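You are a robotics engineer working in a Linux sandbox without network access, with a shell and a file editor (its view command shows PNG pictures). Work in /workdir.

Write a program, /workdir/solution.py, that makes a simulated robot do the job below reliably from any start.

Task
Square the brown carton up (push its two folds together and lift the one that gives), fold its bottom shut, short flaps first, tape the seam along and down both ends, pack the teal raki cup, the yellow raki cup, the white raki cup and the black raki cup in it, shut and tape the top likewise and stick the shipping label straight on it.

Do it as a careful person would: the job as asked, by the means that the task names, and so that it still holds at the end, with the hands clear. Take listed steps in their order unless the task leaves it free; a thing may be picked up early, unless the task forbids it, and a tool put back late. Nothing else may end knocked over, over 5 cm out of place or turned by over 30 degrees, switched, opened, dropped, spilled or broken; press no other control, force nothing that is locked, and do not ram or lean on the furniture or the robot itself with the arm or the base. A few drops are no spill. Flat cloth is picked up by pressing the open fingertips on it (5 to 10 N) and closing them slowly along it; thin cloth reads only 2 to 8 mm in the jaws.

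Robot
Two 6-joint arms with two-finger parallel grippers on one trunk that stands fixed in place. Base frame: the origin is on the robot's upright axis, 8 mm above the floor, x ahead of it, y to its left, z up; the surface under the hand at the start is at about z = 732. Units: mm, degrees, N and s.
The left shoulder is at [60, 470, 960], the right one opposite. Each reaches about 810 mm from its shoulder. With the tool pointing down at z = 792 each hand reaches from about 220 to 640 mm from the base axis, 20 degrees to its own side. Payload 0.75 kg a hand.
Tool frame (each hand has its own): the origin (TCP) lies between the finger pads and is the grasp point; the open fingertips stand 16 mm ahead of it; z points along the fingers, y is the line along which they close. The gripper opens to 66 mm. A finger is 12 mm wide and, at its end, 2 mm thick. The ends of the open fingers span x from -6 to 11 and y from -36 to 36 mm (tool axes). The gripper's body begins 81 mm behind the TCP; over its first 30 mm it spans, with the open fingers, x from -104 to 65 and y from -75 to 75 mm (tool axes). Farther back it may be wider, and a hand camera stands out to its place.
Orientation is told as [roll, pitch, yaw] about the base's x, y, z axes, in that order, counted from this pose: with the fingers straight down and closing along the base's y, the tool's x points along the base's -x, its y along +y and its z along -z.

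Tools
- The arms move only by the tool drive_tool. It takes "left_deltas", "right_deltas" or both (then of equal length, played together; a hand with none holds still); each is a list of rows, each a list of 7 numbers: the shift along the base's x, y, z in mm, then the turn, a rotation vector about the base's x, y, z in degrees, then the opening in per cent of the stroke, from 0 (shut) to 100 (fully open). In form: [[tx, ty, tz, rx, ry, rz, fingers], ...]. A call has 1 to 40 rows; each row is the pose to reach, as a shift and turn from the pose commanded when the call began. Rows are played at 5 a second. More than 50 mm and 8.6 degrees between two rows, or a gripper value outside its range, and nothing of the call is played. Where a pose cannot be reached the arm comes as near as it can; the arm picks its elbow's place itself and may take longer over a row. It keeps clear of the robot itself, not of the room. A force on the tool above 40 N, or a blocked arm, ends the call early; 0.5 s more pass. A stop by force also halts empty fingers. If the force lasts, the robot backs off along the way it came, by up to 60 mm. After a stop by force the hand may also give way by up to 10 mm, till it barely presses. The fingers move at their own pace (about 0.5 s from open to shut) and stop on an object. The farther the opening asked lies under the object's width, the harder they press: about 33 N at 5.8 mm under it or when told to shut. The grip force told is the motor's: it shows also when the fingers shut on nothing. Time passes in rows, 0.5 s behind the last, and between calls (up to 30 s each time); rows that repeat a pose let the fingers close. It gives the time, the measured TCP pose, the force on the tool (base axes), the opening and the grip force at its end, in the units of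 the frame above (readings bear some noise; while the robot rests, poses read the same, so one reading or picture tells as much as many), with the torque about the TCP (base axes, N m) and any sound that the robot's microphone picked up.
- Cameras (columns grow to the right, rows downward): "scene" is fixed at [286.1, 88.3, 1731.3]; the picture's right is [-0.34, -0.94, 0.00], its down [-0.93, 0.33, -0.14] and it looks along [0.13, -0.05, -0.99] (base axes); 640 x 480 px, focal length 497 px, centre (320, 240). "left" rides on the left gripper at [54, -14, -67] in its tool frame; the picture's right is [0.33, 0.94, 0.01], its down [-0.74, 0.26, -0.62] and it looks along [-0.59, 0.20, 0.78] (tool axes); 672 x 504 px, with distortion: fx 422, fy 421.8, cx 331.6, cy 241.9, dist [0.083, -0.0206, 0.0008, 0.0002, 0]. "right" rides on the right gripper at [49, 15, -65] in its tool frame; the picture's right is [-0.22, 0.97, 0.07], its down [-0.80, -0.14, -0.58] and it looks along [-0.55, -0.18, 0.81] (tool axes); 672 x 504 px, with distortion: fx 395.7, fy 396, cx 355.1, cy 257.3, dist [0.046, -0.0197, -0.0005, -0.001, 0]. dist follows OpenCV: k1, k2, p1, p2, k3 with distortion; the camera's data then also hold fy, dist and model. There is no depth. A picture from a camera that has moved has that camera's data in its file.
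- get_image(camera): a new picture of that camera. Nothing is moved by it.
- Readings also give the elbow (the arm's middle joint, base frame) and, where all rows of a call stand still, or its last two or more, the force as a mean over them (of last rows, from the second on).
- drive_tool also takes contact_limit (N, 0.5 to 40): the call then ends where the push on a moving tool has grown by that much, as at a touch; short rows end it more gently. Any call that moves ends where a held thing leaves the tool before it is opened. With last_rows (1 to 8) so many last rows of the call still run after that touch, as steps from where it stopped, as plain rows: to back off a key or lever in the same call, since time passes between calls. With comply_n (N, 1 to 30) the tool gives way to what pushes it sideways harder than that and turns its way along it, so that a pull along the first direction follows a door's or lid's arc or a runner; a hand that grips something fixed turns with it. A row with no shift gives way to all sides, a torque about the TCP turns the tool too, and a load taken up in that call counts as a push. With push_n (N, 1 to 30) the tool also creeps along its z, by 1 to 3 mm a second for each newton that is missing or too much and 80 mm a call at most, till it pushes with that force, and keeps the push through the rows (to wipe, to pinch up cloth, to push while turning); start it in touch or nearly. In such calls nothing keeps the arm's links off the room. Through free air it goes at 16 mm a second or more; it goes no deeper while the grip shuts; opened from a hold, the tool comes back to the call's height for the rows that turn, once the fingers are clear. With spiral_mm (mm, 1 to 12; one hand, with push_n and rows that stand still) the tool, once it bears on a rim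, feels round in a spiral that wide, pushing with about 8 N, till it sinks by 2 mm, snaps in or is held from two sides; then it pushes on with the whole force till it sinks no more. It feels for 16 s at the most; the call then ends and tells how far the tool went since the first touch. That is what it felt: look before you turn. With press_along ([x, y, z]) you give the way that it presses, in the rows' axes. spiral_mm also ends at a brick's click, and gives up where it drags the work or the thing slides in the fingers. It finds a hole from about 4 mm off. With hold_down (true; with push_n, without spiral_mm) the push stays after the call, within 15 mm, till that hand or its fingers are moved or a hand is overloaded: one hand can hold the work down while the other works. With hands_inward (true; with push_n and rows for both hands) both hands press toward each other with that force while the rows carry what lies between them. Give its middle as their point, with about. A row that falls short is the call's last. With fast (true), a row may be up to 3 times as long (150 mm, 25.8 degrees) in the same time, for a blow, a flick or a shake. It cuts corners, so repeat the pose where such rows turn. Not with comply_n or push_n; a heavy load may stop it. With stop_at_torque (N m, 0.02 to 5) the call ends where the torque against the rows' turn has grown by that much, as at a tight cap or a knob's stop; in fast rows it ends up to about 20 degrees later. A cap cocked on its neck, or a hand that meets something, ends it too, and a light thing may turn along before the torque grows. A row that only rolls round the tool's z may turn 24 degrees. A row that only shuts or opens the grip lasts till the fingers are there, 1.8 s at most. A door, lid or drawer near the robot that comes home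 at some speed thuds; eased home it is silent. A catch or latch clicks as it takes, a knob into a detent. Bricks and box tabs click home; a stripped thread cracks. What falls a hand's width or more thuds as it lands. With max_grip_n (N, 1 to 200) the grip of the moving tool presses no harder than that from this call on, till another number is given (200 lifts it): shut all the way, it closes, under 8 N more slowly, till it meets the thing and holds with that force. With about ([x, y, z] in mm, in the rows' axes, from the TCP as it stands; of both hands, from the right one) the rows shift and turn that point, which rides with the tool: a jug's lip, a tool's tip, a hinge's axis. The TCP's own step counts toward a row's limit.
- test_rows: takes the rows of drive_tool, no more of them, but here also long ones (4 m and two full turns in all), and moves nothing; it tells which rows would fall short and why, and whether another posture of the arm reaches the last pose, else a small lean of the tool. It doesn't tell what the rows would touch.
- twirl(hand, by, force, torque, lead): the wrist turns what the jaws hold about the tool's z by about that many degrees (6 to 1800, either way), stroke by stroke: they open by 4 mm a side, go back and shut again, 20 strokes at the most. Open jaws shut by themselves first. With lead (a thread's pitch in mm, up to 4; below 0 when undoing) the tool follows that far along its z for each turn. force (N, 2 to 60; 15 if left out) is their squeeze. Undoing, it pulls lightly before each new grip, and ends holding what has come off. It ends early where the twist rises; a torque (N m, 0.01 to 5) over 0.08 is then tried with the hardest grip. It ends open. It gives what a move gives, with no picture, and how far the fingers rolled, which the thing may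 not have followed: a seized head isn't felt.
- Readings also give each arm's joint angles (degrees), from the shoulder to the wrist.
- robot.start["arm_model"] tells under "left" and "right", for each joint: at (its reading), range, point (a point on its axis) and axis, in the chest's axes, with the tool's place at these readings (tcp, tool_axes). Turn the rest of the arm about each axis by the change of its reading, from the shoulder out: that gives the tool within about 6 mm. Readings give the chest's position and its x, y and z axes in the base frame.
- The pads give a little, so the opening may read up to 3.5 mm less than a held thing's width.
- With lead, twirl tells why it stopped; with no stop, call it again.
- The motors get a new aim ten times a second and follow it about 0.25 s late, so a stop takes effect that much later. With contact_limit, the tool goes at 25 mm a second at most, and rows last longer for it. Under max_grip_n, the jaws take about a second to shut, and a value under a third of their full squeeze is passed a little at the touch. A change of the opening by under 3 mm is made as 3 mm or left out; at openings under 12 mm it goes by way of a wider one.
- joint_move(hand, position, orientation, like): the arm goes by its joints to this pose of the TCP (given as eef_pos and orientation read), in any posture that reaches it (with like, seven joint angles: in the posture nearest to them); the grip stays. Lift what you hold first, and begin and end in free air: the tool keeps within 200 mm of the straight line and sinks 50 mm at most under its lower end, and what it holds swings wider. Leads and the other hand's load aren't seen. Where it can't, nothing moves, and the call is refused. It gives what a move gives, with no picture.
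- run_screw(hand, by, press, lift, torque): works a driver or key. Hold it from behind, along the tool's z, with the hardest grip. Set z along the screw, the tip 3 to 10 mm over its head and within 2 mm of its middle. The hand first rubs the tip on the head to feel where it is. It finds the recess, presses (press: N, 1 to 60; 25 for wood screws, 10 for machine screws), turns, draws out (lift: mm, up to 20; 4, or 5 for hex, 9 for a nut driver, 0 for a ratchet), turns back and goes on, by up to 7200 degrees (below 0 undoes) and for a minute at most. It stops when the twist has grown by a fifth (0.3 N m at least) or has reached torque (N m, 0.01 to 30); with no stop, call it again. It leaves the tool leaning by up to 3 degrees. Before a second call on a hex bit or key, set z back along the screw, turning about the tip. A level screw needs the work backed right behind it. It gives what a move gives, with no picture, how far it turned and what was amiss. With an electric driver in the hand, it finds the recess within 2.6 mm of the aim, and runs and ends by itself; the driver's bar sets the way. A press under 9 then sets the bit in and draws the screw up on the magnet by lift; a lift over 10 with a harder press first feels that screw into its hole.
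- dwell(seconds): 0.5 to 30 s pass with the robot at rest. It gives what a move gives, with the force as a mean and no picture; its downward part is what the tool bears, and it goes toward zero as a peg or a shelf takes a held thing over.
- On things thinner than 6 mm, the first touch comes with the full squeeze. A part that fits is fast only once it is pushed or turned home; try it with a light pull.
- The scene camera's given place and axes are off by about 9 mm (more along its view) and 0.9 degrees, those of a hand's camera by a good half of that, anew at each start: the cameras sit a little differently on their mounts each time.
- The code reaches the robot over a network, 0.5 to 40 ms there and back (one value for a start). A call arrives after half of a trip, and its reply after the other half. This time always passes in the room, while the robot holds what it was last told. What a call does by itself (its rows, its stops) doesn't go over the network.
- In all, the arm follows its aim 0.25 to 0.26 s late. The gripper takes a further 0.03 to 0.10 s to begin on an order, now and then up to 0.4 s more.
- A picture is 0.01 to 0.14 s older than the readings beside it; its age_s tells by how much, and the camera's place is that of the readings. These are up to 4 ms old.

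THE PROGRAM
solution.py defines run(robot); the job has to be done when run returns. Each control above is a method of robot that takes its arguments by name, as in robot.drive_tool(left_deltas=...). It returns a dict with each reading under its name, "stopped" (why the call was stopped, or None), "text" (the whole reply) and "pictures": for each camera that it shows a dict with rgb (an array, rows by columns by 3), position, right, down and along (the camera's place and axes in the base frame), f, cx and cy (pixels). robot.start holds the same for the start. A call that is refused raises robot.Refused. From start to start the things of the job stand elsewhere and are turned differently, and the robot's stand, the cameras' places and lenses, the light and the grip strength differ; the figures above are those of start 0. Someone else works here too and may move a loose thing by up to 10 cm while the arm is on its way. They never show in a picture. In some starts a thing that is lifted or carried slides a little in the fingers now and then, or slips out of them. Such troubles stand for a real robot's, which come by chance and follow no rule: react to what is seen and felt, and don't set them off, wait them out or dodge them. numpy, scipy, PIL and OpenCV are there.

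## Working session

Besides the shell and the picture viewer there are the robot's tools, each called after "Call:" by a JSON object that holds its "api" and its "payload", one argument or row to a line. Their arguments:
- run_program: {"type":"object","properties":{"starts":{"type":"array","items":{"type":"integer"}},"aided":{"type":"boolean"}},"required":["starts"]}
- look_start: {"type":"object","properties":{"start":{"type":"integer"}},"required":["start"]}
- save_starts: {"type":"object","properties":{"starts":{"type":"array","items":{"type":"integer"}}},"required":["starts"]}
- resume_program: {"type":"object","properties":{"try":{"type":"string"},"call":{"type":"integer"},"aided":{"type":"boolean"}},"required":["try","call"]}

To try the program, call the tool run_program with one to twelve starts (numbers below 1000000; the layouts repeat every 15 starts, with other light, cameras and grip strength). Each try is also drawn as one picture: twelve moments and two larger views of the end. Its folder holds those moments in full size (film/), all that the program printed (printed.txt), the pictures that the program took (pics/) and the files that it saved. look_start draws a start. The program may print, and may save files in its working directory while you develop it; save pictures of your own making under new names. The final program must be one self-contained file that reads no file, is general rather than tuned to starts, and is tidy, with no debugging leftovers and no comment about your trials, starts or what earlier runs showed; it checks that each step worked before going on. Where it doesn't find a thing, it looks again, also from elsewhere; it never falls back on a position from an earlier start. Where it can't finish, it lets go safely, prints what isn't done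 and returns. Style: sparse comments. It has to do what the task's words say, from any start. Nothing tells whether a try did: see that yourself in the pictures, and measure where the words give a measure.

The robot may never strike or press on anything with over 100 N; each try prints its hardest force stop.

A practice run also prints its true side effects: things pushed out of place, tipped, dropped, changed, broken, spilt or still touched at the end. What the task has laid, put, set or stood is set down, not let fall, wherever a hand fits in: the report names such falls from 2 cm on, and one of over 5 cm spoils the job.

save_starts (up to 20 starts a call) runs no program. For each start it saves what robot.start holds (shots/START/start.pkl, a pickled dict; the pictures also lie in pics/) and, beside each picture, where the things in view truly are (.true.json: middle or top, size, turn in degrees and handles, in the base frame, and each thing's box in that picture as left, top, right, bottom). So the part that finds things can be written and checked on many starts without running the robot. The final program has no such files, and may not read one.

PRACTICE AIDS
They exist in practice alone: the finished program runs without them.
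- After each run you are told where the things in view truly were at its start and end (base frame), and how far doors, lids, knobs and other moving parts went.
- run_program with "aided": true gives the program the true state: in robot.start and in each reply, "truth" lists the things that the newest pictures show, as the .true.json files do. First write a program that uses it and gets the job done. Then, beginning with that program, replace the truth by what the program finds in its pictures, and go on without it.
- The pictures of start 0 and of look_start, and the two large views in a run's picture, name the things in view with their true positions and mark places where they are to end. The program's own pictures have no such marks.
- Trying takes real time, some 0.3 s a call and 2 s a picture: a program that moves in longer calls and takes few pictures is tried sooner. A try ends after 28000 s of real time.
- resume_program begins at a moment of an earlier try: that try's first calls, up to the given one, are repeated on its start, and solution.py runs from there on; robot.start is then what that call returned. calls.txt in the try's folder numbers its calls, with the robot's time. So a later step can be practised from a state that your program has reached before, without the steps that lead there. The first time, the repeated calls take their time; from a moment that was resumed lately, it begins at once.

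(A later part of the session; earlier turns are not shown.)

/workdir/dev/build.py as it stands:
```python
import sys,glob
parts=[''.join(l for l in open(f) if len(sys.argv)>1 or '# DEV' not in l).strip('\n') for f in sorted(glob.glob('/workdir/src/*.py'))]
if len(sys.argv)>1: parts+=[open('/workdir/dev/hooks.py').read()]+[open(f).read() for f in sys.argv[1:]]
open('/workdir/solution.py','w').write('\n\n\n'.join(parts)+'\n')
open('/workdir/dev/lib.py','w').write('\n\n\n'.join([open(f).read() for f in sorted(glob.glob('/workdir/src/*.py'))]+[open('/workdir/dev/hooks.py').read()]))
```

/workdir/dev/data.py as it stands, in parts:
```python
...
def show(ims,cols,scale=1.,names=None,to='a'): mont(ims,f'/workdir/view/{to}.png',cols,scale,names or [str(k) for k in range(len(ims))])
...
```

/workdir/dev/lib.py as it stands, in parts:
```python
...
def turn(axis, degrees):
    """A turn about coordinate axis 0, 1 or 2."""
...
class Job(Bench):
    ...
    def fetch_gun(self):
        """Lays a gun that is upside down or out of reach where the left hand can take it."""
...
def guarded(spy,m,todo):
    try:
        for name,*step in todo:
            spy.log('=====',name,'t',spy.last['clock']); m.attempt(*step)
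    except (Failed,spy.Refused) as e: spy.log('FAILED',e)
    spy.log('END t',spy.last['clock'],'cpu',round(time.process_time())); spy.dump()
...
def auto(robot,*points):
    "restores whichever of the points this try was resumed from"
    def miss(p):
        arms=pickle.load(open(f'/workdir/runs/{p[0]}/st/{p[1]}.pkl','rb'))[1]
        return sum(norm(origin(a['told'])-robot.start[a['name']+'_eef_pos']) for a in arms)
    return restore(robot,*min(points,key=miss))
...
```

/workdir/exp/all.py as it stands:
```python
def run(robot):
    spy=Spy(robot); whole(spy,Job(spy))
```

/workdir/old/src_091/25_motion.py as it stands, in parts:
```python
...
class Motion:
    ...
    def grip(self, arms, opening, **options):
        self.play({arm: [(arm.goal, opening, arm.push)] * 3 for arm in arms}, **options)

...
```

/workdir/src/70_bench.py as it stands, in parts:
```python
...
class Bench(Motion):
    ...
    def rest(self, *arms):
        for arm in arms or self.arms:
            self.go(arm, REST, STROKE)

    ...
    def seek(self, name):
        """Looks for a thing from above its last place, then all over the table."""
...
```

```bash
cd /workdir && grep "=====" runs/118_start118/out.txt | head -4; N=$(grep "===== square" runs/118_start118/out.txt | cut -d' ' -f1 | tr -d '#'); cat > exp/x.py <<E
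def run(robot):
    spy,m=auto(robot,('118_start118',$N))
    def upset():
        ease,swing=m.gun_ease,m.swing_gun
        def once(*a): m.gun_ease=ease; return -5
        def wrong(arm): arm.grip=arm.grip@turn(2,180); swing(arm)
        m.gun_ease,m.swing_gun=once,wrong
        m.fetch_gun(); m.swing_gun=swing; m.rest(); m.seek('gun')
    guarded(spy,m,[('upset',upset),('fetch',m.fetch_gun),('seek',m.seek,'gun'),('home',m.return_gun),('rest',m.rest)])
E
python dev/build.py exp/x.py; echo $N
```

```text
#0 ===== survey t 0.0
#112 ===== square t 224.6
#253 ===== shut t 560.0
#337 ===== tape t 772.4
112
```

Call:
{"api": "resume_program", "payload": {
  "try": "118_start118",
  "call": 112,
  "aided": true
}}

```text
start 118: the program crashed; ended at 225 s after 0 calls; force stops 0; side effects: none; picture: runs/125_start118/film.png
truly, at the start (base frame, mm): brown carton middle [476.0, 282.0, 746.0], turned -79.0 degrees; teal raki cup middle [432.0, -302.0, 770.0], turned 134.0 degrees; brown carton inside top [437.0, 274.0, 818.0], turned -79.0 degrees; yellow raki cup middle [517.0, 2.0, 770.0], turned -104.0 degrees; white raki cup middle [355.0, -33.0, 770.0], turned -45.0 degrees; black raki cup middle [342.0, 139.0, 770.0], turned 177.0 degrees; shipping label middle [603.0, -181.0, 820.0], turned -103.0 degrees; brown carton left bottom flap middle [395.0, 291.0, 752.0], turned to 0.0 degrees (shut 90.0, open 0.0); brown carton front bottom flap middle [396.0, 266.0, 746.0], turned to -0.0 degrees (shut 90.0, open 0.0); brown carton left wall middle [471.0, 306.0, 752.0], turned to 2.0 degrees (shut 90.0, open 0.0); brown carton back bottom flap middle [423.0, 129.0, 755.0], turned to 0.0 degrees (shut 90.0, open 0.0); brown carton right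 bottom flap middle [432.0, 105.0, 749.0], turned to -0.0 degrees (shut 90.0, open 0.0); brown carton back wall middle [503.0, 145.0, 755.0], turned to 178.0 degrees (shut 90.0, open 0.0); brown carton left top flap middle [547.0, 322.0, 752.0], turned to 0.0 degrees (shut 90.0, open 0.0); brown carton front top flap middle [555.0, 298.0, 746.0], turned to -0.0 degrees (shut 90.0, open 0.0); brown carton back top flap middle [583.0, 160.0, 755.0], turned to 0.0 degrees (shut 90.0, open 0.0)
truly, at the end (base frame, mm): brown carton middle [476.0, 282.0, 746.0], turned -79.0 degrees; teal raki cup middle [432.0, -302.0, 770.0], turned 134.0 degrees; brown carton inside top [437.0, 274.0, 818.0], turned -79.0 degrees; yellow raki cup middle [517.0, 2.0, 770.0], turned -104.0 degrees; white raki cup middle [355.0, -33.0, 770.0], turned -45.0 degrees; black raki cup middle [342.0, 139.0, 770.0], turned 177.0 degrees; shipping label middle [603.0, -181.0, 820.0], turned -103.0 degrees; red tape gun middle [492.0, 480.0, 773.0], turned 13.0 degrees; clay rosette middle [448.0, 676.0, 774.0], turned -74.0 degrees; brown carton left bottom flap middle [395.0, 291.0, 752.0], turned to 0.0 degrees (shut 90.0, open 0.0); clay rosette middle [426.0, 749.0, 774.0], turned -74.0 degrees; blue t-shirt middle [554.0, -578.0, 771.0], its own corners (two of the hem, then the upper outer ends) [[500.0, -602.0, 750.0], [524.0, -555.0, 746.0], [564.0, -612.0, 745.0], [550.0, -432.0, 751.0]], the middle of its top edge [593.0, -539.0, 746.0], 20% lying open; brown carton left wall middle [471.0, 306.0, 752.0], turned to 2.0 degrees (shut 90.0, open 0.0); clay leaf middle [522.0, 698.0, 775.0], turned -74.0 degrees; brown carton front bottom flap middle [396.0, 266.0, 746.0], turned to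 -0.0 degrees (shut 90.0, open 0.0); slate slab middle [511.0, 734.0, 758.0], turned -74.0 degrees
truly, parts that move: brown carton left bottom flap turns from 90 (shut) to 0 (open) degrees: 0 at the start, 0 to 0 on the way, 0 at the end; brown carton front bottom flap turns from 90 (shut) to 0 (open) degrees: -0 at the start, -0 to -0 on the way, -0 at the end; brown carton left wall turns from 90 (shut) to 0 (open) degrees: 2 at the start, 2 to 2 on the way, 2 at the end; brown carton back bottom flap turns from 90 (shut) to 0 (open) degrees: 0 at the start, 0 to 0 on the way, 0 at the end; brown carton right bottom flap turns from 90 (shut) to 0 (open) degrees: -0 at the start, -0 to -0 on the way, -0 at the end; brown carton back wall turns from 90 (shut) to 0 (open) degrees: 178 at the start, 178 to 178 on the way, 178 at the end; brown carton left top flap turns from 90 (shut) to 0 (open) degrees: 0 at the start, 0 to 0 on the way, 0 at the end; brown carton front top flap turns from 90 (shut) to 0 (open) degrees: -0 at the start, -0 to -0 on the way, -0 at the end
Traceback (most recent call last):
  File "solution.py", line 2573, in run
    guarded(spy,m,[('upset',upset),('fetch',m.fetch_gun),('seek',m.seek,'gun'),('home',m.return_gun),('rest',m.rest)])
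    ~~~~~~~^^^^^^^^^^^^^^^^^^^^^^^^^^^^^^^^^^^^^^^^^^^^^^^^^^^^^^^^^^^^^^^^^^^^^^^^^^^^^^^^^^^^^^^^^^^^^^^^^^^^^^^^^^^
  File "solution.py", line 2530, in guarded
    spy.log('=====',name,'t',spy.last['clock']); m.attempt(*step)
                                                 ~~~~~~~~~^^^^^^^
  File "solution.py", line 1550, in attempt
    return step(*details)
  File "solution.py", line 2572, in upset
    m.fetch_gun(); m.swing_gun=swing; m.rest(); m.seek('gun')
    ~~~~~~~~~~~^^
  File "solution.py", line 1831, in fetch_gun
    self.rest(self.other(arm))
    ~~~~~~~~~^^^^^^^^^^^^^^^^^
  File "solution.py", line 1321, in rest
    self.go(arm, REST, STROKE)
    ~~~~~~~^^^^^^^^^^^^^^^^^^^
  File "solution.py", line 490, in go
    self.play({arm: [(q, opening, np.zeros(6)) for q in angles]})
    ~~~~~~~~~^^^^^^^^^^^^^^^^^^^^^^^^^^^^^^^^^^^^^^^^^^^^^^^^^^^^
  File "solution.py", line 418, in play
    reply = self.take(self.robot.drive_tool(**deltas, **options))
                      ~~~~~~~~~~~~~~~~~~~~~^^^^^^^^^^^^^^^^^^^^^
  File "solution.py", line 2433, in call
    s.dump(); s.n+=1; r=fn(**kw); s.note(r)
    ~~~~~~^^
  File "solution.py", line 2428, in dump
    if MOTION: os.makedirs('st',exist_ok=True); pickle.dump(({k:([vars(g) for g in v] if k=='guesses' else v) for k,v in MOTION[-1].__dict__.items() if k not in('robot','left','right','arms','carton','views')},[a.__dict__ for a in MOTION[-1].arms],getattr(MOTION[-1],'carton',None) and vars(MOTION[-1].carton),STATE,s.n,s.truth),open(f'st/{s.n}.pkl','wb'))
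                                                ~~~~~~~~~~~^^^^^^^^^^^^^^^^^^^^^^^^^^^^^^^^^^^^^^^^^^^^^^^^^^^^^^^^^^^^^^^^^^^^^^^^^^^^^^^^^^^^^^^^^^^^^^^^^^^^^^^^^^^^^^^^^^^^^^^^^^^^^^^^^^^^^^^^^^^^^^^^^^^^^^^^^^^^^^^^^^^^^^^^^^^^^^^^^^^^^^^^^^^^^^^^^^^^^^^^^^^^^^^^^^^^^^^^^^^^^^^^^^^^^^^^^^^^^^^^^^^^^^^^^^^^^^^^^^^^^^^^^^^^^^^^^^^^^^^^^^^^^^^^^^^^^^^^^
_pickle.PicklingError: Can't pickle <class '<run_path>.Job'>: import of module '<run_path>' failed
```

```bash
cd /workdir && cat > exp/x.py <<E
def run(robot):
    spy,m=auto(robot,('118_start118',112))
    def upset():
        ease,swing=Job.gun_ease,Job.swing_gun
        def once(*a): Job.gun_ease=ease; return -5
        def wrong(m,arm): Job.swing_gun=swing; arm.grip=arm.grip@turn(2,180); swing(m,arm)
        Job.gun_ease,Job.swing_gun=once,wrong
        m.fetch_gun()
    guarded(spy,m,[('upset',upset),('rest',m.rest),('seek',m.seek,'gun'),('fetch',m.fetch_gun),('seek',m.seek,'gun'),('home',m.return_gun),('rest',m.rest)])
E
python dev/build.py exp/x.py
```

```text
(no output)
```

Call:
{"api": "resume_program", "payload": {
  "try": "118_start118",
  "call": 112,
  "aided": true
}}

```text
start 118: the program ran to its end; ended at 441 s after 81 calls; force stops 0; side effects: none; picture: runs/126_start118/film.png
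truly, at the start (base frame, mm): brown carton middle [476.0, 282.0, 746.0], turned -79.0 degrees; teal raki cup middle [432.0, -302.0, 770.0], turned 134.0 degrees; brown carton inside top [437.0, 274.0, 818.0], turned -79.0 degrees; yellow raki cup middle [517.0, 2.0, 770.0], turned -104.0 degrees; white raki cup middle [355.0, -33.0, 770.0], turned -45.0 degrees; black raki cup middle [342.0, 139.0, 770.0], turned 177.0 degrees; shipping label middle [603.0, -181.0, 820.0], turned -103.0 degrees; brown carton left bottom flap middle [395.0, 291.0, 752.0], turned to 0.0 degrees (shut 90.0, open 0.0); brown carton front bottom flap middle [396.0, 266.0, 746.0], turned to -0.0 degrees (shut 90.0, open 0.0); brown carton left wall middle [471.0, 306.0, 752.0], turned to 2.0 degrees (shut 90.0, open 0.0); brown carton back bottom flap middle [423.0, 129.0, 755.0], turned to 0.0 degrees (shut 90.0, open 0.0); brown carton right bottom flap middle [432.0, 105.0, 749.0], turned to -0.0 degrees (shut 90.0, open 0.0); brown carton back wall middle [503.0, 145.0, 755.0], turned to 178.0 degrees (shut 90.0, open 0.0); brown carton left top flap middle [547.0, 322.0, 752.0], turned to 0.0 degrees (shut 90.0, open 0.0); brown carton front top flap middle [555.0, 298.0, 746.0], turned to -0.0 degrees (shut 90.0, open 0.0); brown carton back top flap middle [583.0, 160.0, 755.0], turned to 0.0 degrees (shut 90.0, open 0.0)
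truly, at the end (base frame, mm): teal raki cup middle [432.0, -302.0, 770.0], turned 134.0 degrees; brown carton inside top [437.0, 274.0, 818.0], turned -79.0 degrees; yellow raki cup middle [517.0, 2.0, 770.0], turned -104.0 degrees; white raki cup middle [355.0, -33.0, 770.0], turned -45.0 degrees; black raki cup middle [342.0, 139.0, 770.0], turned 177.0 degrees; shipping label middle [603.0, -181.0, 820.0], turned -103.0 degrees; clay rosette middle [448.0, 676.0, 774.0], turned -74.0 degrees; red tape gun middle [496.0, 479.0, 773.0], turned 14.0 degrees; brown carton left bottom flap middle [395.0, 291.0, 752.0], turned to 0.0 degrees (shut 90.0, open 0.0); clay rosette middle [426.0, 749.0, 774.0], turned -74.0 degrees; blue t-shirt middle [554.0, -578.0, 771.0], its own corners (two of the hem, then the upper outer ends) [[500.0, -602.0, 750.0], [524.0, -555.0, 746.0], [564.0, -612.0, 745.0], [550.0, -432.0, 751.0]], the middle of its top edge [593.0, -539.0, 746.0], 20% lying open; clay leaf middle [522.0, 698.0, 775.0], turned -74.0 degrees; brown carton left wall middle [471.0, 306.0, 752.0], turned to 2.0 degrees (shut 90.0, open 0.0); brown carton front bottom flap middle [396.0, 266.0, 746.0], turned to -0.0 degrees (shut 90.0, open 0.0); slate slab middle [511.0, 734.0, 758.0], turned -74.0 degrees; clay leaf middle [500.0, 771.0, 775.0], turned -74.0 degrees
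truly, parts that move: brown carton left bottom flap turns from 90 (shut) to 0 (open) degrees: 0 at the start, 0 to 0 on the way, 0 at the end; brown carton front bottom flap turns from 90 (shut) to 0 (open) degrees: -0 at the start, -0 to -0 on the way, -0 at the end; brown carton left wall turns from 90 (shut) to 0 (open) degrees: 2 at the start, 2 to 2 on the way, 2 at the end; brown carton back bottom flap turns from 90 (shut) to 0 (open) degrees: 0 at the start, 0 to 0 on the way, 0 at the end; brown carton right bottom flap turns from 90 (shut) to 0 (open) degrees: -0 at the start, -0 to -0 on the way, -0 at the end; brown carton back wall turns from 90 (shut) to 0 (open) degrees: 178 at the start, 178 to 178 on the way, 178 at the end; brown carton left top flap turns from 90 (shut) to 0 (open) degrees: 0 at the start, 0 to 0 on the way, 0 at the end; brown carton front top flap turns from 90 (shut) to 0 (open) degrees: -0 at the start, -0 to -0 on the way, -0 at the end
```

```bash
cd /workdir && cut -c1-170 runs/126_start118/out.txt; ./p <<'E'
fs=sorted(glob.glob('/workdir/runs/126_start118/my/*_s.png'))
show([cv2.imread(f)[110:350,60:380] for f in fs],3,1.3,[os.path.basename(f)[:12] for f in fs])
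E
```

```text
#112 ===== upset t 224.6
#117 spot gun 1 [404 442 774][ 0  0 14] 0.22 [-0.1  0.9  0.5  0.8]
#117 fetch left [404 442 774][ 0  0 14]
#119 grasp tape gun left 22.0
#121 hangs (array([-7., -0., 47.]), array([-17.,  16., 140.]), 85) 22.0 [ 1.  0. -6.]
#124 over [320 430 774][ 0  0 20] (array([-6.,  1., 48.]), array([-15.,  18., 142.]), 84) 22.0 [ 1.  0. -3.]
#127 swung (array([44., -1., 14.]), array([136.,  11.,  33.]), 178) 22.5 [ 0.  1. -0.]
#129 ===== rest t 278.1
#131 ===== seek t 287.4
#137 spot gun 2 [326 439 765][180  -4  23] 0.45 [-16.1  32.7  -7.5   6.3]
#137 ===== fetch t 294.9
#141 spot gun 1 [336 346 774][  0   0 100] 0.0 [ -6.4 -60.2   1.5  75.9]
#147 spot gun 2 [326 439 765][180  -4  23] 0.44 [-16.2  32.9  -7.5   6.3]
#148 fetch left [326 439 765][180  -4  23]
#150 grasp tape gun left 22.0
#152 hangs (array([ 5.,  1., 43.]), array([  9.,  18., 137.]), 92) 22.0 [-1. -0. -5.]
#154 over [530 580 774][   0    0 -140] (array([ 5.,  1., 43.]), array([  8.,  18., 136.]), 92) 22.0 [ 0.  1. -4.]
#157 swung (array([-25.,  -1.,  14.]), array([-118.,    7.,   31.]), 1) 23.0 [-4. -2. -1.]
#159 ===== seek t 353.6
#166 spot gun 2 [533 586 774][   0    0 -145] 0.37 [-0.9  1.3  0.5  0.8]
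#166 ===== home t 364.8
#173 spot gun 2 [533 585 774][   0    0 -146] 0.45 [-0.8  0.9  0.5  0.5]
#178 spot gun 1 [533 585 774][   0    0 -145] 0.26 [-1.1  0.7  0.5  0.5]
#180 grasp tape gun left 21.8
#188 laid 0 [-2.  -0.5 -0.3]
#190 ===== rest t 431.1
#193 END t 441.4 cpu 37
```

View /workdir/view/a.png

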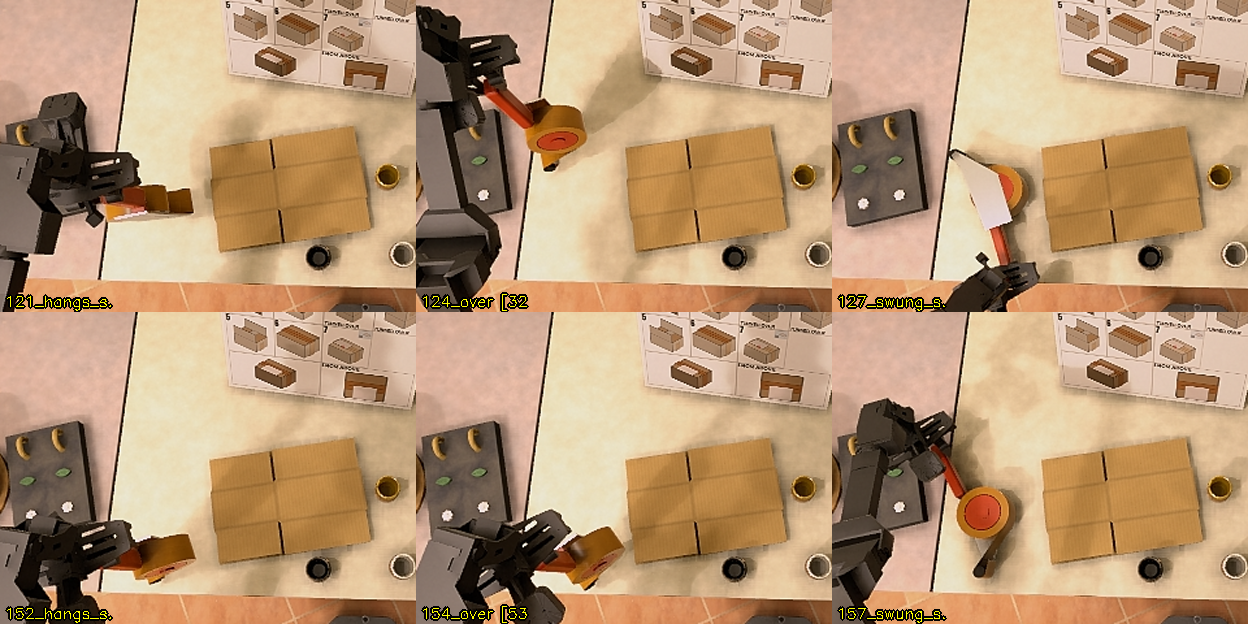

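```bash
cd /workdir; python dev/build.py exp/all.py; cat dev/d.sh; cd dev; (python -W ignore sim.py 'range(15,30)' > /tmp/s1.txt 2>&1 & python -W ignore sim.py 'range(30,45)' > /tmp/s2.txt 2>&1; wait); cat /tmp/s1.txt /tmp/s2.txt | grep -v "^  tight" | cut -c1-160 | tr '\n' ';'
```

```text
#!/bin/bash
# digest of dry runs
cat ${@:-/tmp/s1.txt /tmp/s2.txt} | python3 -c "
import sys,re
b=[];n=0
for l in sys.stdin:
    l=re.sub(r' +',' ',l.strip())
    if l.startswith('layout'):
        n+=1
        if b: print(' '.join(l.split()[1:3]),' ; '.join(b)[:420])
        b=[]
    else:
        l=re.sub(r'^\d+ ','',l).replace(\"'\",'').replace(', reach502, choose29, choose396','').replace('hand has no room to work','room'); l=re.sub(r'(?<=[a-z>_]{4})\d{2,}','',l).replace(', reach, choose, choose','')
        if l.startswith('FAILED'): l='FAILED'
        if l not in b: b.append(l)
print(n,'runs')"
layout 15 0 427 calls 27 s;layout 16 1 386 calls 28 s;layout 17 2 438 calls 28 s;layout 18 3 384 calls 27 s;layout 19 4 399 calls 29 s;layout 20 5 440 calls 31 s;layout 21 6 433 calls 29 s;layout 22 7 401 calls 30 s;layout 23 8 405 calls 29 s;layout 24 9 422 calls 29 s;layout 25 10 387 calls 28 s;layout 26 11 429 calls 30 s;layout 27 12 384 calls 29 s;layout 28 13 402 calls 30 s;layout 29 14 434 calls 29 s;layout 30 0 415 calls 28 s;layout 31 1 387 calls 29 s;layout 32 2 434 calls 28 s;layout 33 3 386 calls 28 s;layout 34 4 400 calls 29 s;layout 35 5 435 calls 32 s;layout 36 6 411 calls 29 s;layout 37 7 412 calls 31 s;layout 38 8 409 calls 29 s;layout 39 9 422 calls 30 s;layout 40 10 385 calls 26 s;layout 41 11 425 calls 30 s;layout 42 12 384 calls 29 s;layout 43 13 395 calls 29 s;layout 44 14 435 calls 29 s;
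```

```bash
cd /workdir; python dev/build.py exp/all.py; tail -3 solution.py; df -h . | tail -1; free -m | head -2; pgrep -fa "sim.py|tgun|tfall" | head
```

```text
def run(robot):
    spy=Spy(robot); whole(spy,Job(spy))

/dev/vda        252G   19G   63G  23% /
               total        used        free      shared  buff/cache   available
Mem:            3984         379        3579          13         266        3605
```

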